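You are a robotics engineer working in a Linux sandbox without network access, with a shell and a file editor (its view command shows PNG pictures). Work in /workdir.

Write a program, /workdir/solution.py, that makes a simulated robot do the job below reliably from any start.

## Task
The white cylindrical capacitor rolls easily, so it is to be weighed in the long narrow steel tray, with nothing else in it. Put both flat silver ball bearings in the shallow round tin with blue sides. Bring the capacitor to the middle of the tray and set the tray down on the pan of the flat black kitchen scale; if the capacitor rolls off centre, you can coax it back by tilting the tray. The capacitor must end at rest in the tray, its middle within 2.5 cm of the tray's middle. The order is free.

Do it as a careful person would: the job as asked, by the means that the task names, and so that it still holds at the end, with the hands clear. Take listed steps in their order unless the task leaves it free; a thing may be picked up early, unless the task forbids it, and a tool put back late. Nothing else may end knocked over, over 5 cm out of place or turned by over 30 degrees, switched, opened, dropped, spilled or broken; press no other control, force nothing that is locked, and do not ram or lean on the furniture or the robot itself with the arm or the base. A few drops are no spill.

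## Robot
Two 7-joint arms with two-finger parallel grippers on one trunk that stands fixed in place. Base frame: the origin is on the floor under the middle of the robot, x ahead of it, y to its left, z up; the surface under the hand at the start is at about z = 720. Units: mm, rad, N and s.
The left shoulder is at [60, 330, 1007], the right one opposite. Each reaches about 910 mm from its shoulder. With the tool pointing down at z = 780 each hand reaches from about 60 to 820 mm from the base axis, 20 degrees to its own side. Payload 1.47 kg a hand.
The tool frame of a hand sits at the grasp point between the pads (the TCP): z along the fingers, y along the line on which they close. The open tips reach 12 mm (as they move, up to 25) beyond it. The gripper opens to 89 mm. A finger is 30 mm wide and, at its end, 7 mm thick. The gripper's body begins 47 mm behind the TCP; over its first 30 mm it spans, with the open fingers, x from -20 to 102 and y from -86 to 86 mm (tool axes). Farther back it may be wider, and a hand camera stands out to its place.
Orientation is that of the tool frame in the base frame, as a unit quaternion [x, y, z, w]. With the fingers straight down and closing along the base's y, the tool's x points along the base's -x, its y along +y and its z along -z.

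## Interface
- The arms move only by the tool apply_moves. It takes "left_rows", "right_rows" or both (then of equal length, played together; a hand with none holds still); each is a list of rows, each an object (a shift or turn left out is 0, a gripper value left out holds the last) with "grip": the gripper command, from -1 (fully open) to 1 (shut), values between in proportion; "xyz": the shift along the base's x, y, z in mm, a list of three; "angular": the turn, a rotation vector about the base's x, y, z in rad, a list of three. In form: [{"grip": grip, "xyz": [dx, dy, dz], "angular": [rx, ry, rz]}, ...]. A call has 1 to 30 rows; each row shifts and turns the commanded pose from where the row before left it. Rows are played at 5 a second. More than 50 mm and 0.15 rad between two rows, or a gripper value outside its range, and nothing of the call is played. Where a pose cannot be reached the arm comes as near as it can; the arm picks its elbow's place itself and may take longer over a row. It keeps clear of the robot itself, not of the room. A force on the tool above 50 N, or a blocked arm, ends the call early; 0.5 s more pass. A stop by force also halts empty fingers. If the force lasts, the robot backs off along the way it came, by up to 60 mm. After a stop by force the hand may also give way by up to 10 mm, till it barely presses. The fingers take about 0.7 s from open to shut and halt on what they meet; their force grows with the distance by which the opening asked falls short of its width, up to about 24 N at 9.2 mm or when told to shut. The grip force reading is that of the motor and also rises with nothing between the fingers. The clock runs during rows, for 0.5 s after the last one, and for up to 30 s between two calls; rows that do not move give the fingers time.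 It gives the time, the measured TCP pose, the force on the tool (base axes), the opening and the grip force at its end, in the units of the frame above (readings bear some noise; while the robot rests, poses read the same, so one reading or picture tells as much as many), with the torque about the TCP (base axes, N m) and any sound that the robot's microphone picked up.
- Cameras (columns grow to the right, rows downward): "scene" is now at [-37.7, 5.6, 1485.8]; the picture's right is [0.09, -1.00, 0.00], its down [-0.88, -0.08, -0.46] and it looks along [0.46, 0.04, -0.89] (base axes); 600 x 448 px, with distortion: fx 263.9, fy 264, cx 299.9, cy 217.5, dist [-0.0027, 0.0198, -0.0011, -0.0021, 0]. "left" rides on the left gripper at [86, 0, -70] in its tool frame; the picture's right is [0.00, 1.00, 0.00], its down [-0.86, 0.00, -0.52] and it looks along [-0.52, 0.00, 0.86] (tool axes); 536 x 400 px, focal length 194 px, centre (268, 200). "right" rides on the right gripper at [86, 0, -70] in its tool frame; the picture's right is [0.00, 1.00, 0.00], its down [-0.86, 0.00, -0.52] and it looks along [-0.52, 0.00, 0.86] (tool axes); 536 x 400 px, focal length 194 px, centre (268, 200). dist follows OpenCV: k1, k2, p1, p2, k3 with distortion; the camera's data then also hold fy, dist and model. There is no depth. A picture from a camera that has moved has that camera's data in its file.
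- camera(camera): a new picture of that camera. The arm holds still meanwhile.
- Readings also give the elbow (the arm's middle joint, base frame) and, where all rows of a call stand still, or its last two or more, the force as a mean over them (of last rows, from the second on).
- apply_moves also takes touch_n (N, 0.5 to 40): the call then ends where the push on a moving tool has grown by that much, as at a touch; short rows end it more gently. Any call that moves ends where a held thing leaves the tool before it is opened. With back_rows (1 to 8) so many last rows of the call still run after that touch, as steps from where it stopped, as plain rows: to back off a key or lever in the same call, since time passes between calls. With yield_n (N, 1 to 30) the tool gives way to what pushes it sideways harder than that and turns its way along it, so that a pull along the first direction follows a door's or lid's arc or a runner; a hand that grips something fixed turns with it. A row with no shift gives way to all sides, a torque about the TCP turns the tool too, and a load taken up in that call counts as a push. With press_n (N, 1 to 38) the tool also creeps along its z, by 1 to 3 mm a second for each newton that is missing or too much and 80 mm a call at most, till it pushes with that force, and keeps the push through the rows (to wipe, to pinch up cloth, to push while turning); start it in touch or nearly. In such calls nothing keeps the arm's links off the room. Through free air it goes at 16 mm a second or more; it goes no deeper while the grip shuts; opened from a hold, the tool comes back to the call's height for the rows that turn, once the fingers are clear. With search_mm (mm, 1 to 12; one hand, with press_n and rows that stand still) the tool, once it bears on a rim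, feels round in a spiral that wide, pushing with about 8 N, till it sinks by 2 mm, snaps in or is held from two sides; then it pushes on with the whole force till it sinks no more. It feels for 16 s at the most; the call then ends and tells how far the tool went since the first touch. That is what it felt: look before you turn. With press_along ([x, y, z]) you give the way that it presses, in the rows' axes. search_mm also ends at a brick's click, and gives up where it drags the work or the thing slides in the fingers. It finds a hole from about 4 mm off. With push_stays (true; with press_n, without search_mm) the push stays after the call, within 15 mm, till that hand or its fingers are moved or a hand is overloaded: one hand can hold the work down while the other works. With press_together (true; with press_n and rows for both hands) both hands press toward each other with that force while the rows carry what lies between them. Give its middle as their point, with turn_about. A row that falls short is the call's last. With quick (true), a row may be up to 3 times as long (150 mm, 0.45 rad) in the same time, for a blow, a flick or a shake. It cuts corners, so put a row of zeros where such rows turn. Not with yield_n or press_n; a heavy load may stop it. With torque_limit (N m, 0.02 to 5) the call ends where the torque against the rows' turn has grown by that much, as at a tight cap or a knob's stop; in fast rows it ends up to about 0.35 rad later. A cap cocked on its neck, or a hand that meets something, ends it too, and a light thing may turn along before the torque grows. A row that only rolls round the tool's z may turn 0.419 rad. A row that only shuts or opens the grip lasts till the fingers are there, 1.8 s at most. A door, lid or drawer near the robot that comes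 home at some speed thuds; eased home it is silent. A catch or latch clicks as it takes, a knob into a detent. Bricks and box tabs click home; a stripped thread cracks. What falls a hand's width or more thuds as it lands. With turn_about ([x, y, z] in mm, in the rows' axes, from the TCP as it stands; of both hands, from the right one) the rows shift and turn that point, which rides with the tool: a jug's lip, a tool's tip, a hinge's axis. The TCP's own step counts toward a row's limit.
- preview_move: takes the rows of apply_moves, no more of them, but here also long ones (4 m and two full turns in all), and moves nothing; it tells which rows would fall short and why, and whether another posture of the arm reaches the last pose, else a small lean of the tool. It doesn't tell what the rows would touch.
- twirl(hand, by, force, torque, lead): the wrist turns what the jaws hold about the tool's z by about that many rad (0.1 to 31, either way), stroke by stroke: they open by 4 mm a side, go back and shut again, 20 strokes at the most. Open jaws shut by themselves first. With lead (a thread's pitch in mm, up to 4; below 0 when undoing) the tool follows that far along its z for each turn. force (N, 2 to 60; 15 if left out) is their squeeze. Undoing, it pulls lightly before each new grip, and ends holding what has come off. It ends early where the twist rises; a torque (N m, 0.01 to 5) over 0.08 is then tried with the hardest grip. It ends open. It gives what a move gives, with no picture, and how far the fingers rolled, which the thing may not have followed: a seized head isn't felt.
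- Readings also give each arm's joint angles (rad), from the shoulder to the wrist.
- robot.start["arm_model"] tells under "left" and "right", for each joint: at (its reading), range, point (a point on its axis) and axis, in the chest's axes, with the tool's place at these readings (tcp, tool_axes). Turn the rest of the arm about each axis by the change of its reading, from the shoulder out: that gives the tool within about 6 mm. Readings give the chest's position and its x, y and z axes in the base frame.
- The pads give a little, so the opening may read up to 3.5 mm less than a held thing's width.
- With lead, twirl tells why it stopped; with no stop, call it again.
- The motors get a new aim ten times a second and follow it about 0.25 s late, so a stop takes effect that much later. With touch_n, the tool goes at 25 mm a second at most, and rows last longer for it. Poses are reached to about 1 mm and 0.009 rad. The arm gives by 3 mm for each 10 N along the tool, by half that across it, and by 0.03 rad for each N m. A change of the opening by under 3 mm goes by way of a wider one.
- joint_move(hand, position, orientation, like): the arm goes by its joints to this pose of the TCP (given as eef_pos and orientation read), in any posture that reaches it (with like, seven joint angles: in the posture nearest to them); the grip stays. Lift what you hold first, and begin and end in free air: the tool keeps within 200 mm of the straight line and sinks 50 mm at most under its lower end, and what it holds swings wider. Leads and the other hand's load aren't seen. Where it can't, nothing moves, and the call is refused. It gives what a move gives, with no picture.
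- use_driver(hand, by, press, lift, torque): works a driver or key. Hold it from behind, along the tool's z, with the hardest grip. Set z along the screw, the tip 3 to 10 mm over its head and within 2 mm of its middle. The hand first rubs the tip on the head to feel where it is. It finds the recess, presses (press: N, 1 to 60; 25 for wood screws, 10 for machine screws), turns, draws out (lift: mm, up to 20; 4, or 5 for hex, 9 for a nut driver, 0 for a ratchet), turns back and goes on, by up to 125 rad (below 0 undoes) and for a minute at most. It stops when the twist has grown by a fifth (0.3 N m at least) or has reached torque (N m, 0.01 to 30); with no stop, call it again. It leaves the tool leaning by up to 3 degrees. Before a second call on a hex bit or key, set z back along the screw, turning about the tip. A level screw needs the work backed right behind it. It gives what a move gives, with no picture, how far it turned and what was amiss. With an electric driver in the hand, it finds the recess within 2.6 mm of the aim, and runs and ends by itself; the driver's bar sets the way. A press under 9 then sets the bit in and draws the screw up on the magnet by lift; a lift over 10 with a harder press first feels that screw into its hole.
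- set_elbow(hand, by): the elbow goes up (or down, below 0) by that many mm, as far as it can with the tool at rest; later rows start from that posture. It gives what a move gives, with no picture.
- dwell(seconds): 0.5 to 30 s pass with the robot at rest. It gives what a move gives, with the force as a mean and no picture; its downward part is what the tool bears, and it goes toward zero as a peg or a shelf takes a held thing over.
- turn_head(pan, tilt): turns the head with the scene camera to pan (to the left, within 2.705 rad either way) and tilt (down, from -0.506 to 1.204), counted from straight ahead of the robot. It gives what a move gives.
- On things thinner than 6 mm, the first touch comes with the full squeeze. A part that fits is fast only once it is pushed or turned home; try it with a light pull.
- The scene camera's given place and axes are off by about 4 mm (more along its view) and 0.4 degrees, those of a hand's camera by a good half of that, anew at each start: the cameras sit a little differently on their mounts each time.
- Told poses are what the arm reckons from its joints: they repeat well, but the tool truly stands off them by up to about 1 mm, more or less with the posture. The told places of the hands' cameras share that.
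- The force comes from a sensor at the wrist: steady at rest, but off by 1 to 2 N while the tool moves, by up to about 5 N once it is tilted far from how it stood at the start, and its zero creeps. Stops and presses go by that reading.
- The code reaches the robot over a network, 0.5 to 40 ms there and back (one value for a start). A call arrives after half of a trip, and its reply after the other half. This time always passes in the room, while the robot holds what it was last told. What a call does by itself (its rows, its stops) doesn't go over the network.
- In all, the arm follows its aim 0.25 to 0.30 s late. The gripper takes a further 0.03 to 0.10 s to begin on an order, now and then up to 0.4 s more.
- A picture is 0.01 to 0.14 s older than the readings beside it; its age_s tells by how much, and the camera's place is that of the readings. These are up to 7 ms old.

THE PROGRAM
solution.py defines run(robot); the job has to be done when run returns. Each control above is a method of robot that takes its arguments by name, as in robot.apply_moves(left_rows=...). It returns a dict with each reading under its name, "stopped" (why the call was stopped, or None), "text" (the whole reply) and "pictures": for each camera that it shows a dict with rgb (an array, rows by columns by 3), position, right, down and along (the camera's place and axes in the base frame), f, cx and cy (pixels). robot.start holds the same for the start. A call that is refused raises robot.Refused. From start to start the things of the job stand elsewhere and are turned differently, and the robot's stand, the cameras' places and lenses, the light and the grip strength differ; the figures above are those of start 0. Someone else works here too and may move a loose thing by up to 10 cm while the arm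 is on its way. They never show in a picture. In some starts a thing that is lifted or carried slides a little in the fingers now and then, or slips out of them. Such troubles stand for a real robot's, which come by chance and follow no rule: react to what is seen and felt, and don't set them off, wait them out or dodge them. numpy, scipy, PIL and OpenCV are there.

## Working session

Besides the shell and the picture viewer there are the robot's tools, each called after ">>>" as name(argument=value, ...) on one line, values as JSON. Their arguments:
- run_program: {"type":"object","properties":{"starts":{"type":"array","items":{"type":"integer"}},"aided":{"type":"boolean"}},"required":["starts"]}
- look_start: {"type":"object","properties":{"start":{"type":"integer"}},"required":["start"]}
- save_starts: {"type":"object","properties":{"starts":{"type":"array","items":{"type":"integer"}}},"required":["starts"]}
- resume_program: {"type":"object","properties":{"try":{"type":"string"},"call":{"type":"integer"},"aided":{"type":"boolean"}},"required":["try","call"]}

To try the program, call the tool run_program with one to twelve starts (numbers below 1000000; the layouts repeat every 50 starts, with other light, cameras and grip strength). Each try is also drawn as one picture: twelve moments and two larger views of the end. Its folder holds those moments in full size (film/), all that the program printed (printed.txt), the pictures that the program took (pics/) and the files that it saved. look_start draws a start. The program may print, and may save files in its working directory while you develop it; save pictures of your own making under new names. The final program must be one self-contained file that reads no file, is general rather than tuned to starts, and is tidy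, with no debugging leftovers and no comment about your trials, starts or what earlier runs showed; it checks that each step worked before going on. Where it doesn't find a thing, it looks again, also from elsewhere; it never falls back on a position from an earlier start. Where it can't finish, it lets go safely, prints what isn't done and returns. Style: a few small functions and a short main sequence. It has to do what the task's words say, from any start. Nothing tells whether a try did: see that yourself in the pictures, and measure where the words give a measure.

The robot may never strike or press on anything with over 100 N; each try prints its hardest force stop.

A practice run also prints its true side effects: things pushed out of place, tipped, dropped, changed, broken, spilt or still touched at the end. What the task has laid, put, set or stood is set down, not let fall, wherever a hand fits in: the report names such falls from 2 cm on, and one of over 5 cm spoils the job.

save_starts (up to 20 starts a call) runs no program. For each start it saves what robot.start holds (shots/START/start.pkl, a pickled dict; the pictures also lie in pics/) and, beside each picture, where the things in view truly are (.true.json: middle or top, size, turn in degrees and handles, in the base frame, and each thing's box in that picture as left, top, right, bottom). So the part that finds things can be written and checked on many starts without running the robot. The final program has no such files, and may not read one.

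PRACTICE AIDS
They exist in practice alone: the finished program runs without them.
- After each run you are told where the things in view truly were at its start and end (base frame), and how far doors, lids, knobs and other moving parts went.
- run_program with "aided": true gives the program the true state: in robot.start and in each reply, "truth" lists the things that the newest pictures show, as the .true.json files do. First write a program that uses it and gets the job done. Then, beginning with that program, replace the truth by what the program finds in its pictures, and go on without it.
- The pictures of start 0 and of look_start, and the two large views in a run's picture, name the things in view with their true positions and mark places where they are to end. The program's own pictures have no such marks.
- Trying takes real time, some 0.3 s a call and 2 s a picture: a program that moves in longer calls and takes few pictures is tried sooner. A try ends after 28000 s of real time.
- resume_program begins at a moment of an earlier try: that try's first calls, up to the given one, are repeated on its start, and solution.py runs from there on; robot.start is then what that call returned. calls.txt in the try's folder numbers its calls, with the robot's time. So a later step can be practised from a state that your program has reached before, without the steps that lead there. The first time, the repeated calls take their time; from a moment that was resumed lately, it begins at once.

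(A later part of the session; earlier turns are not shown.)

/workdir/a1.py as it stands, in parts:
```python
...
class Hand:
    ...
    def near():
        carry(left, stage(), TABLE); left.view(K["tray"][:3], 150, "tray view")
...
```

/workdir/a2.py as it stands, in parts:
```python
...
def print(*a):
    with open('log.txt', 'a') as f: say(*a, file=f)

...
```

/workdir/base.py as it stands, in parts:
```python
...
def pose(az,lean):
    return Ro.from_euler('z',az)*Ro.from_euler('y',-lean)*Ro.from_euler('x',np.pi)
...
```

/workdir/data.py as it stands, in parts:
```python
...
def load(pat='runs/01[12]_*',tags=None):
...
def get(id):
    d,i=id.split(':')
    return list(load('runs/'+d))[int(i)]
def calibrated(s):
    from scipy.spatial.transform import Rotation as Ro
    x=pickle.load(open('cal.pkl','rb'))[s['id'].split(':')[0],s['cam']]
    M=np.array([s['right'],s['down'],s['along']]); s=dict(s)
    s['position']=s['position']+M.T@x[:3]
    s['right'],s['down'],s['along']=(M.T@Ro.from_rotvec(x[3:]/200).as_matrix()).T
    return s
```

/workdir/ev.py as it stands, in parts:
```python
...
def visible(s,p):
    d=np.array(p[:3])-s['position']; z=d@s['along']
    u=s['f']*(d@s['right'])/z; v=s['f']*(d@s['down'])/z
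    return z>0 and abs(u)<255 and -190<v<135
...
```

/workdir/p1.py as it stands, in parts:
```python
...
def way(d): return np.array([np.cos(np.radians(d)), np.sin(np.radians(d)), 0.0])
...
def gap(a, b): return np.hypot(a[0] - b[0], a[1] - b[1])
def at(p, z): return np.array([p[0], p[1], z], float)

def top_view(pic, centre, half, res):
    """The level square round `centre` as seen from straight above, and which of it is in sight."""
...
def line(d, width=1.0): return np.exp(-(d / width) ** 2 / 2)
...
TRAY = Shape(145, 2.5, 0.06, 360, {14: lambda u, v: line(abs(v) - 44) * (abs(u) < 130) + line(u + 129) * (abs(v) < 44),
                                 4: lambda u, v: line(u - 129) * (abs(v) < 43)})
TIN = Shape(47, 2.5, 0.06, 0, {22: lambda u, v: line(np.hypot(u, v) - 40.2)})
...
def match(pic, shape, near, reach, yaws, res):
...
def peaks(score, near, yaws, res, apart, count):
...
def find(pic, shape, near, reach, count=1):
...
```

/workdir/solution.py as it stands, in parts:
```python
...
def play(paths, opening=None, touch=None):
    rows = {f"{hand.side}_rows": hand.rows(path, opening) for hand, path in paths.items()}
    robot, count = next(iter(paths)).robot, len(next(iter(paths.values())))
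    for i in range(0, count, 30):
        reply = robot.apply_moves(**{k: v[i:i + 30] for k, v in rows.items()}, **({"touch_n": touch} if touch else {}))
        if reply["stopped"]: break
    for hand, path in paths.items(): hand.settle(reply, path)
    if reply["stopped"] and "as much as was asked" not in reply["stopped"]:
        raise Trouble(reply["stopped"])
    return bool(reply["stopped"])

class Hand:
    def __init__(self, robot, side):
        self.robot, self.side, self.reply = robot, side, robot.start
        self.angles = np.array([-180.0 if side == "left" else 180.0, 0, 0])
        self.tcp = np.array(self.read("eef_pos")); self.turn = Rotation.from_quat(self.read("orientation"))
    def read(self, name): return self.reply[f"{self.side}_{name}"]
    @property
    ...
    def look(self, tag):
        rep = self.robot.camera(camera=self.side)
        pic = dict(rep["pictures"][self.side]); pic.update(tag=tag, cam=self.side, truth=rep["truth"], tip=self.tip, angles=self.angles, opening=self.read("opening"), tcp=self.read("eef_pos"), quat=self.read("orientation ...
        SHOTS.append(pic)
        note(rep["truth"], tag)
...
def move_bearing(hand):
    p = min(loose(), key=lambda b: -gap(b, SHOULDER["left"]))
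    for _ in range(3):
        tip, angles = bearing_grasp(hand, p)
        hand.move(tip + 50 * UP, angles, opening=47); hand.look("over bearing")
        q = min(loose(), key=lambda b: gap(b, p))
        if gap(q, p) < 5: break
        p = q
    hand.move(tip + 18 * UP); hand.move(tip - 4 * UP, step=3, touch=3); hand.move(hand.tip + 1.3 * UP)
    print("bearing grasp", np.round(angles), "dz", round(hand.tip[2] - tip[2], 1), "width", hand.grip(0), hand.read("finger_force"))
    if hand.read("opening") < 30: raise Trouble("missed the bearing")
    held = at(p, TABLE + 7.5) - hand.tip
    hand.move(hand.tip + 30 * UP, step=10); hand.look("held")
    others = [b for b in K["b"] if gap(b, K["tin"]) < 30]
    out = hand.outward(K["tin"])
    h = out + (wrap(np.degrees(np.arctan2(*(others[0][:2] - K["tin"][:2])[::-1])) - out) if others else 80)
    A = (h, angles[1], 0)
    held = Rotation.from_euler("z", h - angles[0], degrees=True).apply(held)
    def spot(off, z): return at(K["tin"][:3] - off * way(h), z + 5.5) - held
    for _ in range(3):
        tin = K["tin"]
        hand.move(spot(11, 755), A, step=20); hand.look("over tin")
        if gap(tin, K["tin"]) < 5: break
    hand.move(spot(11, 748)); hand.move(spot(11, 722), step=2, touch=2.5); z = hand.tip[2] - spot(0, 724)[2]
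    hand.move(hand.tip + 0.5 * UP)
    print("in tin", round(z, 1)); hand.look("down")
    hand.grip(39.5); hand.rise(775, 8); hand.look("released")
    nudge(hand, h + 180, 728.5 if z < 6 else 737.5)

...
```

View /workdir/v/a.png

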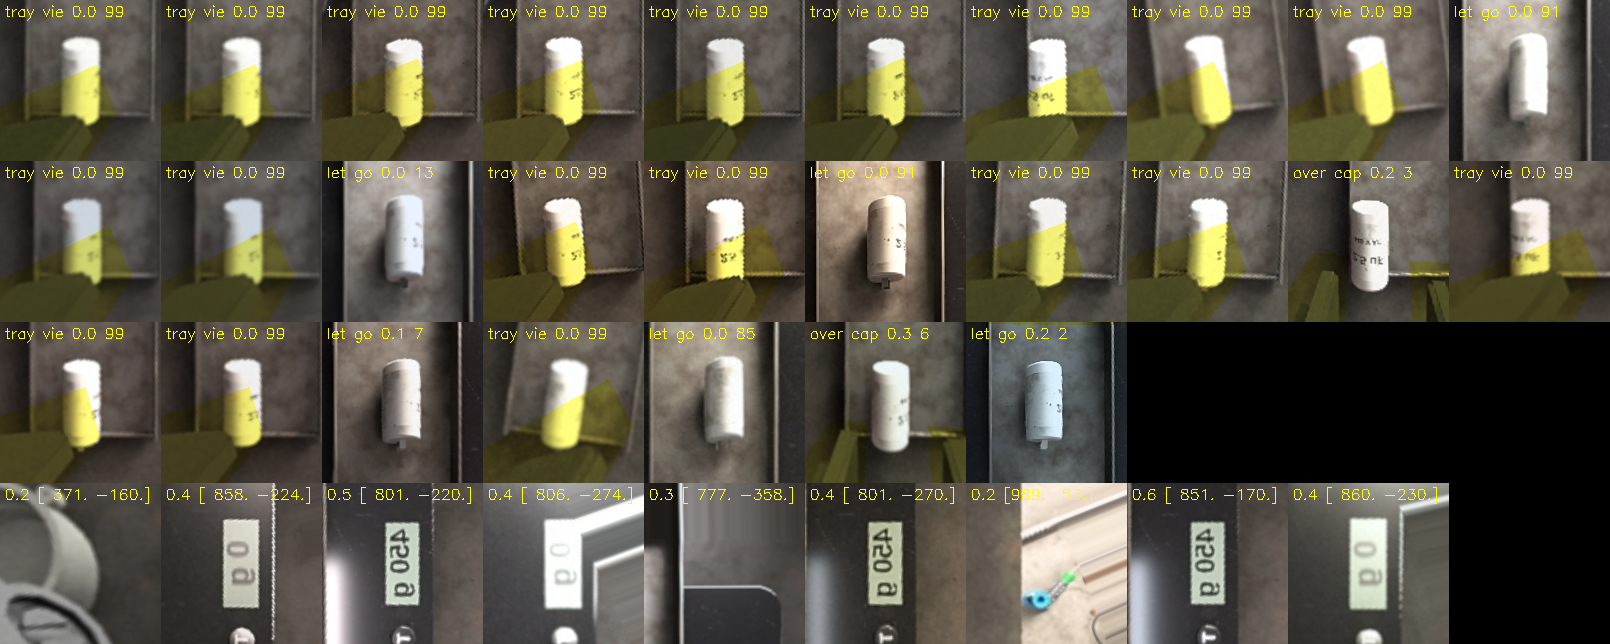

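```bash
cd /workdir; cat > t.py <<'E'
from ev import *
def local(s,sh,pose,reach=10,dy=(-1,0,1)):
    yaws=pose[3]+np.array(dy); return peaks(match(s,sh,pose,reach,yaws,0.7),pose,yaws,0.7,1,1)[0]
T2=TRAY._replace(layers={**TRAY.layers,8:lambda u,v:-line(u+128,1.5)*(abs(v)<43)})
R=defaultdict(list)
for s in list(load('runs/01[12]_*',['survey','survey2','survey scale','tin view','tray view','on scale','over tray'])):
    t=s['T'].get('tray')
    if t is None: continue
    s=calibrated(s); pose=np.array([t[0],t[1],t[2]-7,t[3]])
    if s['tag']=='over tray':
        R['hover'+s['cam']].append([local(s,TRAY,pose,4)[0]]+[local(s,TRAY,pose+np.r_[d*way(t[3]+a),0],4)[0] for d,a in((15,90),(30,20),(30,0),(88,90))]); continue
    if not(visible(s,t[:3]+130*way(t[3])) and visible(s,t[:3]-130*way(t[3]))): continue
    if s['tag']=='tray view' and np.random.rand()>.4: continue
    r=[]
    for sh in(TRAY,T2):
        a=local(s,sh,pose); b=local(s,sh,pose+[0,0,0,180]); r+=[a[0],a[0]-b[0],gap(a[1],t)]
    R[s['tag']].append(r+[(s['position']-t[:3])@way(t[3])])
for k,r in R.items(): print(k,len(r)); print(np.percentile(r,[0,50,100],axis=0).round(2))
def blue(s,p):
    rgb,seen=top_view(s,at(p,731),48,1.0); b=(rgb[...,2]-rgb[...,0])/(rgb[...,2]+rgb[...,0]+20); r=np.hypot(*np.mgrid[-48:49,-48:49])
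    return int(((b>np.median(b)+0.15)&(r>34)&(r<48)&(seen>0)).sum())
tr=[];fa=[]
for s in load('runs/01[12]_*',['survey','survey2','survey scale','scale view']):
    s=calibrated(s); t=s['T'].get('tin')
    for sc,p in find(s,TIN,at(s['position'],720),400,4):
        if t is not None and gap(p,t)<8: tr.append((int(gap(p,s['position'])),blue(s,p)))
        elif sc>0.3: fa.append((round(sc,2),blue(s,p),*p[:2].astype(int).tolist()))
print(sorted(tr)); print(sorted(fa)[-6:],sorted(fa,key=lambda f:-f[1])[:6])
E
python3 t.py; grep -h "in tin" runs/012*/log.txt | cut -c8- | tr '\n' ' '
```

```text
survey scale 11
[[ 5.3000e-01 -1.0000e-02  0.0000e+00  4.3000e-01 -8.0000e-02  0.0000e+00
  -3.0718e+02]
 [ 5.9000e-01  4.0000e-02  7.0000e-01  5.1000e-01  0.0000e+00  9.9000e-01
  -2.3755e+02]
 [ 6.5000e-01  6.0000e-02  4.7000e+00  5.6000e-01  1.1000e-01  7.0000e+00
  -5.3610e+01]]
survey2 13
[[ 5.600e-01 -3.000e-02  0.000e+00  5.700e-01 -1.000e-02  0.000e+00
  -7.686e+01]
 [ 6.600e-01  2.000e-02  9.900e-01  6.500e-01  8.000e-02  9.900e-01
   2.499e+01]
 [ 7.700e-01  1.200e-01  1.570e+00  7.700e-01  1.700e-01  1.570e+00
   7.747e+01]]
tray view 36
[[ 5.600e-01 -2.000e-02  0.000e+00  5.300e-01  4.000e-02  0.000e+00
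  -1.674e+01]
 [ 6.300e-01  1.000e-02  7.000e-01  6.500e-01  9.000e-02  7.000e-01
  -7.550e+00]
 [ 7.200e-01  5.000e-02  3.130e+00  7.300e-01  1.200e-01  2.210e+00
   7.480e+00]]
hoverleft 30
[[0.34 0.01 0.04 0.31 0.13]
 [0.47 0.09 0.2  0.43 0.22]
 [0.57 0.28 0.27 0.5  0.28]]
hoverright 10
[[0.44 0.11 0.05 0.3  0.18]
 [0.5  0.13 0.08 0.36 0.2 ]
 [0.63 0.17 0.1  0.44 0.23]]
on scale 9
[[ 0.48 -0.    0.    0.48  0.01  0.    0.37]
 [ 0.58  0.01  0.7   0.58  0.02  0.7   2.42]
 [ 0.62  0.03  2.52  0.59  0.07  2.52  3.4 ]]
survey 4
[[6.3000e-01 3.0000e-02 0.0000e+00 6.3000e-01 9.0000e-02 7.0000e-01
  2.1980e+01]
 [6.6000e-01 8.0000e-02 7.0000e-01 6.6000e-01 1.1000e-01 7.0000e-01
  7.4910e+01]
 [6.8000e-01 9.0000e-02 1.5700e+00 6.9000e-01 1.5000e-01 1.5700e+00
  1.3363e+02]]
tin view 19
[[ 5.900e-01 -2.000e-02  0.000e+00  5.800e-01  1.000e-02  0.000e+00
  -1.160e+00]
 [ 6.900e-01  4.000e-02  7.000e-01  6.800e-01  8.000e-02  7.000e-01
   2.382e+01]
 [ 7.200e-01  1.100e-01  1.400e+00  7.100e-01  1.200e-01  1.400e+00
   3.141e+01]]
[(15, 0), (34, 0), (43, 0), (46, 0), (51, 0), (56, 0), (59, 1), (61, 0), (77, 0), (79, 0), (82, 0), (82, 0), (96, 0), (101, 0), (117, 0), (119, 20), (131, 162), (134, 169), (141, 99), (149, 10), (150, 0), (159, 320), (164, 264), (196, 474), (207, 373), (247, 370), (251, 659), (281, 848), (304, 1029), (308, 1007), (329, 985), (330, 901), (332, 956), (336, 919), (336, 1008), (337, 1055), (342, 967), (345, 1119), (349, 1080), (350, 1123), (356, 1089), (359, 1160), (361, 1056), (364, 1159), (368, 1069), (376, 1072), (376, 1182), (391, 1168), (393, 1224), (396, 1066), (420, 1113), (449, 1029)]
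[(0.42, 0, 514, -267), (0.42, 0, 588, -219), (0.43, 0, 578, -296), (0.43, 0, 589, -163), (0.46, 0, 588, -221), (0.5, 0, 588, -219)] [(0.33, 0, 532, -217), (0.34, 0, 515, -210), (0.38, 0, 579, -293), (0.32, 0, 576, -173), (0.46, 0, 588, -221), (0.33, 0, 570, -213)]
1.0 12.0 0.9 11.7 0.4 11.6 0.9 11.8 1.0 11.0 0.8 11.9 -0.1 11.7 0.8 11.3 0.4 11.6 0.5 11.1 -1.3 11.8 1.0 11.5 
```

```bash
cd /workdir; cat > final.py <<'E'
"""Put both ball bearings in the tin, and stand the tray on the scale with the capacitor in its middle.

Lengths are in mm, angles in degrees. A thing's pose is [x, y, height of its support, yaw]. A hand is placed by
its fingertips and by (heading, lean, roll): its camera lies toward the heading and its fingers lean that way.
"""
from collections import namedtuple
from contextlib import suppress
from itertools import product

import cv2
import numpy as np
from scipy.optimize import least_squares
from scipy.spatial.transform import Rotation

TABLE, PAN, CLEAR = 720.0, 738.0, 815.0  # heights: table top, scale pan, free air
TIP, HOVER = 25.0, 75.0                  # from the TCP to the fingertips; from a grasp back to its last look
UP, LIFT = np.array([0, 0, 1.0]), np.array([0, 0, 1.0, 0])
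FINGERS_DOWN = Rotation.from_euler("x", np.pi)
SCAN = [(740, 50), (700, -220), (520, 120), (720, 230), (480, -120), (480, 330), (680, -420)]


class Trouble(Exception):
    """A step went wrong; the hands let go and it is tried afresh."""


# ---------------------------------------------------------------- geometry

def way(angle):
    return np.array([np.cos(np.radians(angle)), np.sin(np.radians(angle)), 0.0])


def bearing_to(a, b):
    return np.degrees(np.arctan2(b[1] - a[1], b[0] - a[0]))


def nearest(angle, to, period=360):
    return to + (angle - to + period / 2) % period - period / 2


def gap(a, b):
    return np.hypot(a[0] - b[0], a[1] - b[1])


def at(point, *rest):
    return np.array([point[0], point[1], *rest], float)


def local(points, pose):
    """Coordinates along and across a thing."""
    return (points[..., :2] - pose[:2]) @ way(pose[3])[:2], (points[..., :2] - pose[:2]) @ way(pose[3] + 90)[:2]


def outside(u, v, a, b, r=0):
    """Signed distance from a rectangle with half sides a, b and corner radius r."""
    du, dv = abs(u) - a + r, abs(v) - b + r
    return np.hypot(np.maximum(du, 0), np.maximum(dv, 0)) + np.minimum(np.maximum(du, dv), 0) - r


def attitude(angles):
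    heading, lean, roll = angles
    return Rotation.from_euler("ZXY", [heading, roll, -lean], degrees=True) * FINGERS_DOWN


# ---------------------------------------------------------------- seeing

def line(distance, width=1.0):
    return np.exp(-(distance / width) ** 2 / 2)


def patch(*box):
    return np.clip(0.5 - outside(*box), 0, 1)


# How a thing looks from above: bright and dark marks by height over its support; u runs along it, v across.
# The tray has a tall wall at its -u end and only a low lip at the other; the scale's origin is its pan's middle.
Looks = namedtuple("Looks", "radius grain contrast yaw_step least_score marks")
LOOKS = {
    "tray": Looks(145, 2.5, 0.06, 2, 0.35, {
        14: lambda u, v: line(abs(v) - 44) * (abs(u) < 130) + line(u + 129) * (abs(v) < 44),
        8: lambda u, v: -line(u + 128, 1.5) * (abs(v) < 43),
        4: lambda u, v: line(u - 129) * (abs(v) < 43)}),
    "scale": Looks(155, 4, 0.1, 5, 0.32, {
        18: lambda u, v: (patch(u - 104, v, 12.5, 31) + patch(u + 72, v, 3, 22) + patch(u - 106, v - 55, 7, 7, 7)
                          - 0.3 * patch(u - 18, v, 109, 85, 18))}),
    "tin": Looks(47, 2.5, 0.06, 0, 0.38, {22: lambda u, v: line(np.hypot(u, v) - 40.2)}),
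    "bearing": Looks(22, 2.5, 0.08, 0, 0.42, {
        13: lambda u, v: line(np.hypot(u, v) - 16, 1.3) + line(np.hypot(u, v) - 9, 1.3)}),
}
OUTLINES = {"tray": (129, 44), "scale": (127, 85), "tin": (40, 40, 40), "bearing": (17, 17, 17), "capacitor": (30, 12)}


def top_view(pic, centre, half, res=1.0):
    """The level square round `centre` as from straight above, and which of its pixels are in sight."""
    rows, cols = np.indices(pic["rgb"].shape[:2])
    aside, finger = abs(cols - pic["cx"]), 0.8 * pic["opening"]
    gripper = (rows > 338) | (rows > 212) & (aside > finger - 8) & (aside < finger + 0.65 * (rows - 182))
    lens = np.array([[pic["f"], 0, pic["cx"]], [0, pic["f"], pic["cy"]], [0, 0, 1]])
    plane = np.c_[[res, 0, 0], [0, res, 0], centre - [half * res, half * res, 0] - pic["position"]]
    warp, size = lens @ pic["axes"] @ plane, (2 * half + 1, 2 * half + 1)
    rgb = cv2.warpPerspective(np.float32(pic["rgb"]), warp, size, borderMode=cv2.BORDER_REPLICATE,
                              flags=cv2.WARP_INVERSE_MAP | cv2.INTER_LINEAR)
    return rgb, cv2.warpPerspective(np.uint8(~gripper), warp, size, flags=cv2.WARP_INVERSE_MAP) > 0


def relief(image, grain):
    image = np.float32(image)
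    return cv2.GaussianBlur(image, (0, 0), 0.6) - cv2.GaussianBlur(image, (0, 0), grain)


def match(pic, looks, near, reach, turns, res=0.5, count=1):
    """The best (score, pose) of a thing's marks, up to `reach` from the pose `near` and turned by one of `turns`."""
    half, steps = int(looks.radius / res), int(reach / res)
    grid = np.dstack(np.meshgrid(*[np.arange(-half, half + 1) * res] * 2))
    scores, weights = np.zeros((len(turns), 2 * steps + 1, 2 * steps + 1), np.float32), np.zeros(len(turns))
    for height, marks in looks.marks.items():
        rgb, seen = top_view(pic, at(near, near[2] + height), half + steps, res)
        image = seen * np.tanh(relief(np.log(rgb.mean(2) + 15), looks.grain / res) / looks.contrast)
        for i, turn in enumerate(turns):
            pattern = relief(marks(*local(grid, at((0, 0), 0, near[3] + turn))), looks.grain / res)
            scores[i] += cv2.matchTemplate(image, pattern, cv2.TM_CCORR)
            weights[i] += abs(pattern).sum()
    scores /= weights[:, None, None]
    best, found = scores.max(0), []
    for _ in range(count):
        _, score, _, (col, row) = cv2.minMaxLoc(best)
        found.append((score, near + [res * (col - steps), res * (row - steps), 0, turns[scores[:, row, col].argmax()]]))
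        cv2.circle(best, (col, row), int(20 / res), -1, -1)
    return found


def white_rods(pic, near, reach):
    """Poses of the white blobs that have the capacitor's size at several levels of brightness."""
    half = int(reach + 45)
    rgb, seen = top_view(pic, at(near, near[2] + 14.5), half)
    white, rods = np.where(seen, cv2.medianBlur(rgb.min(2), 5), 255), []
    for level in np.geomspace(60, 245, 20):
        blobs = cv2.morphologyEx(np.uint8(white > level), cv2.MORPH_OPEN, np.ones((7, 7), np.uint8))
        for outline in cv2.findContours(blobs, cv2.RETR_EXTERNAL, cv2.CHAIN_APPROX_SIMPLE)[0]:
            middle, (a, b), yaw = cv2.minAreaRect(outline)
            if 45 < max(a, b) < 75 and 19 < min(a, b) < 36 and cv2.contourArea(outline) > 0.75 * a * b:
                rods.append(at(near[:2] + middle - half, near[2], yaw + 90 * (b > a)))
    groups = [[other for other in rods if gap(other, rod) < 10] for rod in rods]
    return [group[1] for group in sorted(groups, key=len, reverse=True) if len(group) > 2]


def has_blue_side(pic, pose):
    rgb, seen = top_view(pic, at(pose, TABLE + 11), 48)
    blue = (rgb[..., 2] - rgb[..., 0]) / (rgb[..., 2] + rgb[..., 0] + 20)
    wall = abs(np.hypot(*np.mgrid[-48:49, -48:49]) - 41) < 7
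    return np.sum(seen & wall & (blue > np.median(blue) + 0.15)) > 80


def find(pic, name, near, reach, swing=20, supports=None):
    """Poses of the things of that name round the pose `near`, the most certain first."""
    if name == "capacitor":
        return white_rods(pic, near, reach)
    looks, found = LOOKS[name], []
    turns = np.arange(-swing, swing + 1, looks.yaw_step) if looks.yaw_step else [0]
    fine = np.linspace(-0.75, 0.75, 7) * looks.yaw_step if looks.yaw_step else [0]
    res, count = (1.5, 1) if looks.yaw_step else (1.0, 4)
    for support in supports or [near[2]]:
        for _, rough in match(pic, looks, at(near, support, near[3]), reach, turns, res, count):
            found += match(pic, looks, rough, 3, fine)
    return [pose for score, pose in sorted(found, key=lambda f: -f[0]) if score > looks.least_score]


def remounted(pic, mount):
    """The picture with its camera shifted by mount[:3] and turned by mount[3:], in the camera's own axes."""
    turn = Rotation.from_rotvec(mount[3:], degrees=True).as_matrix()
    return dict(pic, position=pic["position"] + mount[:3] @ pic["axes"], axes=turn.T @ pic["axes"])


# ---------------------------------------------------------------- moving

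class Hand:
    def __init__(self, robot, side, sign):
        self.robot, self.side, self.reply, self.mount = robot, side, robot.start, np.zeros(6)
        self.shoulder, self.rest = np.array([60, 330 * sign, 1007.0]), np.array([450, 380 * sign, 950.0])
        self.tip, self.angles = self.measured(-180 * sign)

    def read(self, name):
        return self.reply[f"{self.side}_{name}"]

    def measured(self, about):
        turn = Rotation.from_quat(self.read("orientation"))
        heading, roll, pitch = (turn * FINGERS_DOWN).as_euler("ZXY", degrees=True)
        return self.read("eef_pos") + turn.apply([0, 0, TIP]), np.array([nearest(heading, about), -pitch, roll])

    def holds(self):
        return self.read("opening") > 1 and self.read("finger_force") > 8

    def outward(self, point):
        return bearing_to(self.shoulder, point)

    def reaches(self, tip, angles):
        axis = attitude(angles).apply(UP)
        wrist = tip - (247 + TIP) * axis - self.shoulder
        along = wrist @ axis
        return (np.hypot(np.sqrt(wrist @ wrist - along ** 2) - 76, along) < 635
                and abs(angles[0] - self.outward(tip)) < 140)

    def rows(self, path):
        poses = [(tip - attitude(a).apply([0, 0, TIP]), attitude(a)) for tip, a in [(self.tip, self.angles)] + path]
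        return [{"xyz": (q - p).tolist(), "angular": (after * before.inv()).as_rotvec().tolist()}
                for (p, before), (q, after) in zip(poses, poses[1:])]

    def settle(self, reply, tip, angles):
        """Takes in where the hand got to, so that the next rows make up for what it fell short."""
        self.reply = reply
        got_tip, got_angles = self.measured((self.angles[0] + angles[0]) / 2)
        share = 1 if reply["stopped"] or np.linalg.norm(got_tip - tip) > 3 else 0.4
        self.tip, self.angles = tip + share * (got_tip - tip), angles + share * (got_angles - angles)

    def move(self, tip, angles=None, step=30, touch=None):
        angles = self.angles if angles is None else np.array(angles, float)
        count = int(max(np.linalg.norm(tip - self.tip) / step, abs(angles - self.angles).sum() / 6.5)) + 2
        path = zip(np.linspace(self.tip, tip, count), np.linspace(self.angles, angles, count))
        return play({self: list(path)[1:]}, touch)

    def travel(self, tip, angles):
        if self.tip[2] < CLEAR - 5:
            self.move(at(self.tip, CLEAR), step=15)
        self.move(tip, angles)

    def park(self):
        if np.linalg.norm(self.tip - self.rest) > 10:
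            self.travel(at(self.tip, max(self.tip[2], CLEAR + 35)), None)
            self.move(self.rest, (0, 0, 0))

    def look(self):
        pic = self.robot.camera(camera=self.side)["pictures"][self.side]
        axes = np.array([pic["right"], pic["down"], pic["along"]])
        return remounted(dict(pic, axes=axes, opening=self.read("opening")), self.mount)

    def view(self, spot, height, heading):
        """A picture from as nearly above the spot as the arm reaches."""
        angles, tip = (heading, 25, 0), at(spot, TABLE + height) - (55 + 0.15 * height) * way(heading)
        for _ in range(20):
            if not self.reaches(tip, angles):
                tip -= 15 * way(self.outward(tip))
        self.travel(tip, angles)
        return self.look()


def play(paths, touch=None):
    """Leads each hand along its list of (tip, angles); tells whether a touch of `touch` N ended that."""
    robot, options = next(iter(paths)).robot, {"touch_n": touch} if touch else {}
    for first in range(0, max(map(len, paths.values())), 30):
        part = {hand: path[first:first + 30] for hand, path in paths.items()}
        reply = robot.apply_moves(**{f"{hand.side}_rows": hand.rows(path) for hand, path in part.items()}, **options)
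        for hand, path in part.items():
            hand.settle(reply, *path[-1])
        if reply["stopped"] and "as much as was asked" in reply["stopped"]:
            return True
        if reply["stopped"]:
            raise Trouble(reply["stopped"])
    return False


def grip(hands, opening):
    row = {"grip": float(np.clip(1 - opening / 44.4, -1, 1))}
    reply = next(iter(hands)).robot.apply_moves(**{f"{hand.side}_rows": [row] for hand in hands})
    for hand in hands:
        hand.reply = reply


# ---------------------------------------------------------------- keeping track of the things

class Bench:
    def __init__(self, robot):
        self.robot, self.known, self.doubted = robot, {}, None
        self.hands = self.left, self.right = Hand(robot, "left", 1), Hand(robot, "right", -1)

    def make_way(self, *working):
        for hand in self.hands:
            if hand not in working:
                hand.park()

    def view(self, spot, height, heading=None):
        hand = self.left if spot[1] > -110 else self.right
        self.make_way(hand)
        outward = hand.outward(spot)
        self.picture = hand.view(spot, height, outward if heading is None else nearest(heading, outward, 180))
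        return self.picture

    def search(self, name, near=None, fits=lambda pose: True):
        """Looks from above the pose `near`, then again from elsewhere, then all over the table."""
        supports = (TABLE, (TABLE + PAN) / 2, PAN) if name == "tray" else None
        yaw = self.known[name][3] if name in self.known else 0
        for height, turn in () if near is None else ((140, 90), (190, 50)):
            pic = self.view(near, height, near[3] + turn if name in ("tray", "capacitor") else None)
            if found := list(filter(fits, find(pic, name, near, 140, supports=supports))):
                return found
        for spot in SCAN:
            pic = self.view(spot, 240)
            found = find(pic, name, at(spot, TABLE, yaw), 260, 88 if name == "tray" else 178)
            if found := [pose for pose in found if fits(pose) and (name != "tin" or has_blue_side(pic, pose))]:
                return found
        raise Trouble(f"the {name} is nowhere to be seen")

    def locate(self, name):
        """The thing's pose, from a picture that was taken above it."""
        for _ in range(4):
            before = self.known.get(name)
            pose = self.known[name] = self.search(name, before)[0]
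            if before is not None and gap(pose, before) < 25:
                return pose
        raise Trouble(f"the {name} is not seen twice in one place")

    def confirm(self, hand, name, pose):
        """Checks from close by that the thing still lies there, unless a fresh search has just led back to it."""
        seen = [other for other in find(hand.look(), name, pose, 25, 6) if gap(other, pose) < 7]
        if seen:
            return seen[0]
        doubted, self.doubted = self.doubted, pose
        if doubted is None or gap(doubted, pose) > 4:
            raise Trouble(f"the {name} is no longer where it was")
        return pose

    def obstacles(self, *names):
        return [(name, self.known[name]) for name in names if name in self.known]


def calibrate(hand, marks):
    """Finds how the camera really sits, by making the bearings keep their places from view to view."""
    middle = np.mean(marks, axis=0)
    pictures = [hand.view(middle, height, hand.outward(middle) + turn)
                for height, turn in ((110, -85), (230, 0), (110, 0), (110, 85))]
    sightings = [(i, pic, at(pose, TABLE + 13) - pic["position"]) for pic in pictures
                 for i, mark in enumerate(marks) for pose in find(pic, "bearing", mark, 14)[:1]]

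    def misfit(x):
        errors = [x[:3] / 4, x[3:6] / 0.5, x[6:] / 30]
        for i, pic, ray in sightings:
            true = remounted(pic, x[:6])
            ray = pic["axes"] @ ray @ true["axes"]
            spot = true["position"] + ray * (TABLE + 13 - true["position"][2]) / ray[2]
            errors.append(spot[:2] - marks[i][:2] - x[6 + 2 * i:8 + 2 * i])
        return np.concatenate(errors)

    hand.mount = hand.mount + least_squares(misfit, np.zeros(6 + 2 * len(marks)), loss="soft_l1").x[:6]
    return pictures


# ---------------------------------------------------------------- grasping

# A grasp in the thing's own frame. A plan is a dict that gives each hand that takes part its grasp.
Grasp = namedtuple("Grasp", "cost tip angles")


def place(grasp, pose):
    tip = pose[:3] + Rotation.from_euler("z", pose[3], degrees=True).apply(grasp.tip)
    return tip, grasp.angles + [pose[3], 0, 0]


def backed_off(tip, angles, by=HOVER):
    return tip - by * attitude(angles).apply(UP), angles


def fingertips(x, y, angles, edge, opening):
    """Where the tips go so that their lowest corner is on the thing's floor, up to `edge` short of (x, y)."""
    heading, lean, roll = angles
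    corner = at((x, y), 3 + (opening / 2 + 7) * abs(way(roll)[1])) - min(edge, 15 - 0.3 * lean) * way(heading)
    return corner + attitude(angles).apply([15, 0, 0])


def crowding(tip, heading, opening, obstacles):
    """By how much the open fingers lack room among the obstacles."""
    outline = [(x, 3.5) for x in range(-15, 16, 5)] + [(-8, 10), (8, 10)]
    points = np.array([tip + x * way(heading) + side * (opening / 2 + y) * way(heading + 90)
                       for x, y in outline for side in (1, -1)])
    return sum(max(0, 6 - abs(outside(*local(points, pose), *OUTLINES[name])).min()) for name, pose in obstacles)


def best_grasp(hand, spots, poses, opening, obstacles, rolls=(0,), edge=15):
    """The least awkward grasp at one of the spots (x, y, heading, cost) that is in reach at all the poses."""
    options = []
    for (x, y, heading, cost), roll in product(spots, rolls):
        heading = nearest(heading, hand.outward(poses[0]) - poses[0][3])
        for lean in range(0, 34, 3):
            angles = np.array([heading, lean, roll], float)
            grasp = Grasp(cost, fingertips(x, y, angles, edge, opening), angles)
            ends = [place(grasp, pose) for pose in poses]
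            if all(hand.reaches(*end) and hand.reaches(*backed_off(*end)) for end in ends):
                tip, facing = ends[0][0], ends[0][1][0]
                cost += lean + 2 * abs(roll) + abs(facing - hand.outward(tip)) / 20
                options.append(grasp._replace(cost=cost + 10 * crowding(tip, facing, opening, obstacles)))
                break
    return min(options, key=lambda grasp: grasp.cost, default=None)


def best_plan(plans):
    feasible = [plan for plan in plans if all(plan.values())]
    return min(feasible, key=lambda plan: sum(grasp.cost for grasp in plan.values()), default=None)


def approach(bench, plan, name, pose, opening):
    bench.make_way(*plan)
    grip(plan, opening)
    for hand, grasp in plan.items():
        hand.travel(*backed_off(*place(grasp, pose)))
    seen = [bench.confirm(hand, name, pose) for hand in plan]
    return pose if name == "tray" else at(seen[0], *pose[2:])


def seize(plan, pose, width):
    """Feels down to the thing's floor, shuts the fingers, and checks what they hold by its width."""
    for hand, grasp in plan.items():
        tip, angles = place(grasp, pose)
        hand.move(at(tip, min(hand.tip[2], tip[2] + 35)), angles, step=15)
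        hand.move(tip - (pose[2] - TABLE + 5) * UP, angles, step=3, touch=3.5)
        hand.move(hand.tip + UP)
    grip(plan, 0)
    if not all(hand.holds() and abs(hand.read("opening") - width) < 4 for hand in plan):
        raise Trouble("the fingers missed")


def shift(plan, start, end, step=10, touch=None):
    """Carries the held thing between two poses: smoothly, or slowly until it touches."""
    shares = np.linspace(0, 1, int(max(np.linalg.norm((end - start)[:3]), 2 * abs(end[3] - start[3])) / step) + 4)[1:]
    shares = shares if touch else (1 - np.cos(np.pi * shares)) / 2
    paths = {}
    for hand, grasp in plan.items():
        lag = np.array([hand.tip, hand.angles]) - place(grasp, start)
        paths[hand] = [tuple(place(grasp, start + s * (end - start)) + (1 - s) * lag) for s in shares]
    play(paths, touch)
    if not all(hand.holds() for hand in plan):
        raise Trouble("the fingers lost their hold")
    return end


def release(hands):
    grip(hands, max(hand.read("opening") for hand in hands) + 5.5)
    play({hand: [backed_off(hand.tip, hand.angles, by) for by in (2, 6, 12, 20, 30, 42, 55)] for hand in hands})


def set_down(plan, above, force):
    shift(plan, above, at(above, TABLE - 4, above[3]), step=2, touch=force)
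    release(plan)


def let_go(bench):
    """Lowers whatever is still held until it rests, and gets the hands clear."""
    holding = [hand for hand in bench.hands if hand.holds()]
    for hand in holding:
        with suppress(Trouble):
            hand.move(at(hand.tip, TABLE), step=2, touch=4)
    for hand in holding:
        with suppress(Trouble):
            release([hand])


# ---------------------------------------------------------------- the job

def staging(bench):
    """A pose of the tray beside the scale, clear of the tin, in which both hands reach it well."""
    tray, scale, tin = (bench.known[name] for name in ("tray", "scale", "tin"))
    poses = [at(scale[:2] + (x, 290), TABLE, nearest(scale[3] + 90, tray[3], 180)) for x in range(-20, 90, 10)]
    return next((pose for pose in poses if outside(*local(tin, pose), *OUTLINES["tray"]) > 60), poses[-1])


def slide_tray(bench, contents):
    tray, goal = bench.locate("tray"), staging(bench)
    spots = [(x, y, heading, abs(x) / 5 + gap(tray[:3] + y * way(tray[3] + 90), (0, 0)) / 10)
             for x in (-50, 0, 50) for y in (44, -44) for heading in (0, 180)]
    plan = best_plan({hand: best_grasp(hand, spots, [tray, goal], 16, contents + bench.obstacles("tin"),
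                                       range(-9, 10, 3))} for hand in bench.hands)
    if not plan:
        raise Trouble("the tray is out of reach")
    seize(plan, approach(bench, plan, "tray", tray, 16), 2.5)
    bench.known["tray"] = shift(plan, tray, goal, step=7)
    release(plan)


def nudge(bench, hand, toward, height):
    """Pushes a bearing against the tin's wall with the shut fingers, as two lie flat only wall to wall."""
    tin, direction = bench.known["tin"], way(toward)
    bench.make_way(hand)
    grip([hand], 0)
    hand.travel(at(tin, 775) - 18 * direction, (nearest(toward + 90, hand.outward(tin), 180), 0, 0))
    if not hand.move(at(tin, height) - 18 * direction, step=4, touch=3):
        hand.move(at(tin, height) - 4 * direction, step=2)
        hand.move(at(tin, height + 2) - 9 * direction, step=3)
    hand.move(at(hand.tip, 775), step=8)


def lay_in_tin(bench, plan, above, inside):
    """Sets the held bearing down off the tin's middle, across from the one that is `inside` already."""
    (hand, grasp), tin = *plan.items(), bench.known["tin"]
    outward = hand.outward(tin)
    across = nearest(bearing_to(tin, inside[0]), outward) if inside else outward + 80
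    yaw = np.clip(across, outward - 130, outward + 130) - grasp.angles[0]
    before = shift(plan, above, at(tin[:3] - 60 * way(yaw + grasp.angles[0]), above[2], yaw), step=14)
    tin = bench.known["tin"] = bench.confirm(hand, "tin", tin)
    upright = np.minimum(grasp.angles, [np.inf, 9, 0])
    plan = {hand: Grasp(0, fingertips(0, 0, upright, 8, 47), upright)}
    set_down(plan, shift(plan, before, at(tin[:3] - 11 * way(across), above[2], yaw), step=8), 2.5)
    if inside:
        nudge(bench, hand, across + 180, TABLE + 17.5)


def bearings_in_tin(bench):
    tin = bench.locate("tin")
    inside = [pose for pose in find(bench.picture, "bearing", tin + 2 * LIFT, 30) if gap(pose, tin) < 26]
    if len(inside) == 2:
        return True
    if inside and gap(inside[0], tin) < 16:
        return nudge(bench, bench.left, bearing_to(tin, inside[0]), TABLE + 8.5)
    tray = bench.locate("tray")
    loose = bench.search("bearing", tray, lambda pose: gap(pose, tin) > 26)
    others = [("bearing", pose) for pose in loose] + [("capacitor", pose) for pose in white_rods(bench.picture, tray, 130)[:1]]
    bearing = at(loose[0], loose[0][2], 0)
    spots = [(0, 0, heading, 0) for heading in range(0, 360, 15)]
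    plan = best_plan({hand: best_grasp(hand, spots, [bearing], 47, others[1:] + bench.obstacles("tray", "tin", "scale"), edge=8)}
                     for hand in bench.hands if hand.reaches(at(tin, TABLE + 50), (hand.outward(tin), 0, 0)))
    if not plan:
        return slide_tray(bench, others)
    bearing = approach(bench, plan, "bearing", bearing, 47)
    seize(plan, bearing, 34.5)
    lay_in_tin(bench, plan, shift(plan, bearing, bearing + 31 * LIFT, step=6), inside)


def capacitor_in_middle(bench, within=12):
    tray, scale = bench.locate("tray"), bench.known["scale"]

    def off_display(pose):
        return outside(*local(pose - at(104 * way(scale[3]), 0, 0), scale), 15, 30) > 0

    rod = bench.known["capacitor"] = bench.search("capacitor", tray, off_display)[0]
    if gap(rod, tray) < within:
        bench.robot.dwell(seconds=2)
        return gap(rod, bench.search("capacitor", tray, off_display)[0]) < 3
    in_tray = outside(*local(rod, tray), *OUTLINES["tray"]) < 0
    rod[2] = tray[2] if in_tray else TABLE
    for goal in [tray] + [staging(bench)] * int(tray[2] > TABLE):
        goal = at(goal, goal[2], nearest(goal[3], rod[3], 180))
        plan = best_plan({hand: best_grasp(hand, [(0, 0, 0, 0), (0, 0, 180, 0)], [rod, goal], 40, [], range(-12, 13, 3))}
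                         for hand in bench.hands)
        if plan:
            break
    else:
        return slide_tray(bench, bench.obstacles("capacitor"))
    rod = approach(bench, plan, "capacitor", rod, 40)
    if in_tray:
        rod = roll_off_wall(plan, rod, tray)
    seize(plan, rod, 24.5)
    height = tray[2] + 6 if in_tray and gap(goal, tray) < 1 else tray[2] + 24
    above = shift(plan, rod, at(rod, height, rod[3]), step=4)
    set_down(plan, shift(plan, above, at(goal, height, goal[3]), step=8), 2)


def roll_off_wall(plan, rod, tray):
    """Rolls the capacitor to the tray's axis between open fingers held just above the walls."""
    (hand, grasp), = plan.items()
    centred = at(tray[:3] + np.clip(local(rod, tray)[0], -95, 105) * way(tray[3]), *rod[2:])
    hand.move(*place(grasp, rod + 35 * LIFT), step=15)
    hand.move(*place(grasp, rod + 13.5 * LIFT), step=3, touch=5)
    hand.move(*place(grasp, centred + 13.5 * LIFT), step=1.5)
    return centred


def plan_carry(bench, tray, goal):
    """One hand pinches the tall end wall, the other a long wall near the open end, so that the tray stays level."""
    at_end, at_side = bench.hands[::-1] if way(tray[3])[1] > 0 else bench.hands
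    ends = [(-129, y, heading, abs(y) / 2) for y in (-15, 0, 15) for heading in (90, -90)]
    sides = [(x, y, heading, (110 - x) / 5) for x in (70, 90, 110) for y in (44, -44) for heading in (0, 180)]
    obstacles = bench.obstacles("tin", "capacitor") + bench.obstacles("scale") * int(tray[2] == TABLE)
    return {hand: best_grasp(hand, spots, [tray, goal], 16, obstacles, (-3, 0, 3))
            for hand, spots in ((at_side, sides), (at_end, ends))}


def tray_on_scale(bench):
    scale, tray = bench.locate("scale"), bench.locate("tray")
    if gap(tray, scale) < 15:
        return True
    if not capacitor_in_middle(bench, within=45):
        return False
    tray, options = bench.known["tray"], []
    for skew in (0, 10, 20):
        goal = at(scale, PAN, nearest(scale[3] + 90, tray[3], 180) + skew)
        if plan := best_plan([plan_carry(bench, tray, goal)]):
            options.append((max(grasp.cost for grasp in plan.values()) + skew / 2, goal, plan))
    cost, goal, plan = min(options, key=lambda option: option[0], default=(np.inf, None, None))
    if not plan or cost > 30 and tray[2] == TABLE and gap(tray, staging(bench)) > 15:
        return slide_tray(bench, bench.obstacles("capacitor"))
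    seize(plan, approach(bench, plan, "tray", tray, 16), 2.5)
    height = (tray[2] + PAN) / 2 + 19
    above = shift(plan, tray, at(tray, height, tray[3]), step=3.5)
    above = shift(plan, above, at(goal, height, goal[3]), step=9)
    bench.known["tray"] = goal
    set_down(plan, above, 5)


def survey(bench):
    """Calibrates both hand cameras, finds the large things, and tells the tray's tall end from its open end."""
    bench.make_way()
    marks = bench.search("bearing")[:2]
    for hand in bench.right, bench.left:
        bench.make_way(hand)
        pictures = calibrate(hand, marks)
    tray = bench.locate("tray")
    bench.known["tray"] = max(tray, tray + [0, 0, 0, 180], key=lambda pose: sum(
        match(pic, LOOKS["tray"], pose, 12, [-1, 0, 1])[0][0] for pic in pictures + [bench.picture]))
    bench.locate("tin")
    bench.locate("scale")
    return True


def run(robot):
    """Each step looks first: it returns True if its goal holds, else it acts once and is called again."""
    bench = Bench(robot)
    steps = [survey] + [bearings_in_tin, tray_on_scale, capacitor_in_middle] * 2
    for _ in range(40):
        try:
            if steps[0](bench):
                steps.pop(0)
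        except (Trouble, robot.Refused) as trouble:
            print(f"{steps[0].__name__}: {trouble}")
            let_go(bench)
        if not steps:
            break
    with suppress(Trouble):
        bench.make_way()
    print("Not done or not checked: " + ", ".join(dict.fromkeys(step.__name__ for step in steps)) if steps else "Done.")
E
cat > dbg.py <<'E'


# ======== practice only
import pickle, time, traceback
SHOTS, LAST = [], {}
def log(*a):
    with open("log.txt", "a") as f: print(*a, file=f)
def fmt(p): return "[" + ",".join(f"{x:.1f}".rstrip("0").rstrip(".") for x in p) + "]"
NAMES = {"shallow liner tin": "tin", "new fan capacitor": "capacitor", "steel iron tray": "tray", "kitchen scale pan": "scale", "ball bearing": "bearing"}
TRUE, SHOWN, TAG = {}, {}, ["start"]
def _look(self):
    rep = self.robot.camera(camera=self.side); pic = rep["pictures"][self.side]
    SHOTS.append(dict(pic, tag=TAG[-1], cam=self.side, truth=rep.get("truth"), opening=self.read("opening"), mount=self.mount, tip=self.tip, angles=self.angles))
    new = {}
    for t in rep.get("truth") or []:
        n = NAMES.get(t["name"])
        if n and ("centre" in t or n == "scale"): new.setdefault(n, []).append(np.array(t.get("centre", t.get("top")) + [t["yaw"] if n in ("tray", "capacitor") else 0, t.get("tilt", 0) if n != "capacitor" else 0]))
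    ch = {k: v for k, v in new.items() if k not in SHOWN or len(v) == len(SHOWN[k]) and np.abs(np.array(v) - np.array(SHOWN[k])).max() > 2.5}
    if ch: log("      true", len(SHOTS) - 1, {k: " ".join(map(fmt, v)) for k, v in ch.items()})
    SHOWN.update(ch); TRUE.update(new)
    axes = np.array([pic["right"], pic["down"], pic["along"]])
    return remounted(dict(pic, axes=axes, opening=self.read("opening")), self.mount)
Hand.look = _look
def err(name, pose):
    return f" err {min(gap(t, pose) for t in TRUE[name]):.1f}" if name in TRUE else ""
_search = Bench.search
def search(self, name, near=None, fits=lambda p: True):
    TAG.append("search " + name); n = len(SHOTS); r = _search(self, name, near, fits)
    log("    search", name, f"#{n}+{len(SHOTS) - n}", fmt(r[0]) + err(name, r[0])); return r
Bench.search = search
_confirm = Bench.confirm
def confirm(self, hand, name, pose):
    TAG.append("confirm " + name); r = _confirm(self, hand, name, pose)
    log("    confirm", name, f"#{len(SHOTS) - 1}", "UNSEEN" if r is pose else fmt(r) + err(name, r)); return r
Bench.confirm = confirm
_settle = Hand.settle
def settle(self, reply, tip, angles):
    _settle(self, reply, tip, angles)
    if not reply["stopped"] and np.linalg.norm(self.tip - tip) > 2.5: log("    SHORT", self.side, fmt(tip), fmt(angles), fmt(self.tip - tip))
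Hand.settle = settle
def traced(name, before=None, after=None):
    f = globals()[name]
    def g(*a, **k):
        TAG.append(name)
        if before: log(before(*a, **k))
        try: r = f(*a, **k)
        except Exception as e:
            if name[0] != "_" and not getattr(e, "told", 0): log("  TROUBLE", name, repr(e)[:110]); e.told = 1
            raise
        if after: log(after(r, *a, **k))
        return r
    g.__name__ = name; globals()[name] = g
for n in ("survey", "bearings_in_tin", "tray_on_scale", "capacitor_in_middle", "slide_tray", "let_go"):
    traced(n, lambda b, *a, n=n, **k: f"{n} t={max(h.reply['time_s'] for h in b.hands):.0f}")
traced("nudge", lambda b, h, t, z: f"  nudge {h.side} {t:.0f} {z}")
traced("calibrate", None, lambda r, h, m: f"  mount {h.side} {np.round(h.mount, 2)}")
traced("seize", None, lambda r, plan, pose, w: "  seize " + "; ".join(f"{h.side} {fmt(g.tip.round())} {fmt(h.angles.round())} cost {g.cost:.0f} dz {h.tip[2] - place(g, pose)[0][2]:.1f} w {h.read('opening')} f {h.read('finger_force')}" for h, g in plan.items()))
traced("release", lambda hs: "  release " + "; ".join(f"{h.side} {fmt(h.tip)} w {h.read('opening')} fz {h.read('wrist_force')[2]}" for h in hs))
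_run = run
def run(robot):
    t = time.process_time()
    try: _run(robot)
    finally:
        pickle.dump(SHOTS, open("shots.pkl", "wb")); log("cpu", round(time.process_time() - t), "pictures", len(SHOTS))
E
cat final.py dbg.py > solution.py; python3 -c "import ast;ast.parse(open('solution.py').read())"; wc final.py
```

```text
  624  3818 29574 final.py
```

>>> run_program(starts=[1], aided=true)

```text
start 1: the program ran to its end; ended at 1202 s after 787 calls; force stops 0; side effects: none; picture: runs/013_start1/film.png
truly, at the start (base frame, mm): ball bearing middle [770.0, 50.0, 727.0], turned 90.0 degrees; shallow liner tin middle [669.0, 105.0, 731.0], turned -86.0 degrees; ball bearing middle [770.0, -10.0, 727.0], turned 90.0 degrees; new fan capacitor middle [761.0, 171.0, 734.0], turned 90.0 degrees; steel iron tray top [770.0, 70.0, 722.0], turned 90.0 degrees; steel iron tray middle [770.0, 70.0, 727.0], turned 90.0 degrees; kitchen scale pan top [752.0, -220.0, 738.0], turned 90.0 degrees; steel varnish cup middle [585.0, -180.0, 751.0], turned 90.0 degrees; open varnish tin middle [585.0, -290.0, 763.0], turned 90.0 degrees; fan rotor middle [370.0, 219.0, 743.0], turned 90.0 degrees; wiping rag middle [584.0, -27.0, 723.0], its own corners [[645.0, -90.0, 723.0], [634.0, 38.0, 723.0], [526.0, 35.0, 724.0], [537.0, -93.0, 723.0]], 100% lying open; insulation film square middle [557.0, 328.0, 720.0], its own corners [[572.0, 322.0, 720.0], [564.0, 343.0, 720.0], [542.0, 335.0, 720.0], [550.0, 313.0, 720.0]], 100% lying open; fibre slot wedge middle [558.0, 189.0, 721.0], turned 104.0 degrees; kitchen scale middle [770.0, -220.0, 729.0], turned 90.0 degrees; fibre slot wedge middle [577.0, 185.0, 721.0], turned 96.0 degrees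; motor shell middle [370.0, -160.0, 734.0], turned 90.0 degrees
truly, at the end (base frame, mm): ball bearing middle [659.0, 89.0, 729.0], turned 151.0 degrees; shallow liner tin middle [669.0, 105.0, 731.0], turned -85.0 degrees; ball bearing middle [772.0, -9.0, 727.0], turned 94.0 degrees; new fan capacitor middle [759.0, 171.0, 735.0], turned 90.0 degrees; steel iron tray top [771.0, 70.0, 722.0], turned 90.0 degrees; steel iron tray middle [771.0, 70.0, 727.0], turned 90.0 degrees; kitchen scale pan top [752.0, -220.0, 738.0], turned 90.0 degrees; paint brush middle [370.0, -400.0, 728.0], turned -180.0 degrees; open varnish tin middle [585.0, -290.0, 763.0], turned 90.0 degrees; insulation film square middle [557.0, 364.0, 720.0], its own corners [[573.0, 363.0, 720.0], [559.0, 381.0, 720.0], [540.0, 366.0, 720.0], [554.0, 348.0, 720.0]], 100% lying open; insulation film square middle [557.0, 400.0, 720.0], its own corners [[573.0, 403.0, 720.0], [554.0, 417.0, 720.0], [541.0, 397.0, 720.0], [559.0, 384.0, 720.0]], 100% lying open; insulation film square middle [557.0, 328.0, 720.0], its own corners [[572.0, 322.0, 720.0], [564.0, 343.0, 720.0], [542.0, 335.0, 720.0], [550.0, 313.0, 720.0]], 100% lying open; insulation film square middle [595.0, 392.0, 720.0], its own corners [[608.0, 382.0, 720.0], [606.0, 405.0, 720.0], [582.0, 403.0, 720.0], [584.0, 380.0, 720.0]], 100% lying open; insulation film square middle [595.0, 320.0, 720.0], its own corners [[600.0, 304.0, 720.0], [611.0, 324.0, 720.0], [590.0, 336.0, 720.0], [579.0, 316.0, 720.0]], 100% lying open; fan rotor middle [370.0, 219.0, 743.0], turned 90.0 degrees; steel varnish cup middle [585.0, -180.0, 751.0], turned 90.0 degrees
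truly, parts that move: kitchen scale tare button slides from 0 (shut) to 2 (open) mm: -0 at the start, -0 to -0 on the way, -0 at the end
hing moved
bearings_in_tin: row 6 steps farther than a row can; nothing moved
bearings_in_tin: row 6 steps farther than a row can; nothing moved
bearings_in_tin: row 6 steps farther than a row can; nothing moved
bearings_in_tin: row 6 steps farther than a row can; nothing moved
bearings_in_tin: row 6 steps farther than a row can; nothing moved
bearings_in_tin: row 8 steps farther than a row can; nothing moved
bearings_in_tin: row 8 steps farther than a row can; nothing moved
bearings_in_tin: row 7 steps farther than a row can; nothing moved
bearings_in_tin: row 8 steps farther than a row can; nothing moved
bearings_in_tin: row 8 steps farther than a row can; nothing moved
bearings_in_tin: row 6 steps farther than a row can; nothing moved
bearings_in_tin: row 7 steps farther than a row can; nothing moved
bearings_in_tin: row 8 steps farther than a row can; nothing moved
bearings_in_tin: row 6 steps farther than a row can; nothing moved
bearings_in_tin: row 7 steps farther than a row can; nothing moved
bearings_in_tin: row 7 steps farther than a row can; nothing moved
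bearings_in_tin: row 8 steps farther than a row can; nothing moved
bearings_in_tin: row 7 steps farther than a row can; nothing moved
bearings_in_tin: row 6 steps farther than a row can; nothing moved
bearings_in_tin: row 8 steps farther than a row can; nothing moved
bearings_in_tin: row 6 steps farther than a row can; nothing moved
bearings_in_tin: row 8 steps farther than a row can; nothing moved
bearings_in_tin: row 8 steps farther than a row can; nothing moved
bearings_in_tin: row 8 steps farther than a row can; nothing moved
bearings_in_tin: row 8 steps farther than a row can; nothing moved
bearings_in_tin: row 7 steps farther than a row can; nothing moved
bearings_in_tin: row 8 steps farther than a row can; nothing moved
bearings_in_tin: row 8 steps farther than a row can; nothing moved
bearings_in_tin: row 8 steps farther than a row can; nothing moved
bearings_in_tin: row 7 steps farther than a row can; nothing moved
bearings_in_tin: row 8 steps farther than a row can; nothing moved
bearings_in_tin: row 7 steps farther than a row can; nothing moved
bearings_in_tin: row 8 steps farther than a row can; nothing moved
bearings_in_tin: row 7 steps farther than a row can; nothing moved
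bearings_in_tin: row 6 steps farther than a row can; nothing moved
bearings_in_tin: row 8 steps farther than a row can; nothing moved
Not done or not checked: bearings_in_tin, tray_on_scale, capacitor_in_middle
```

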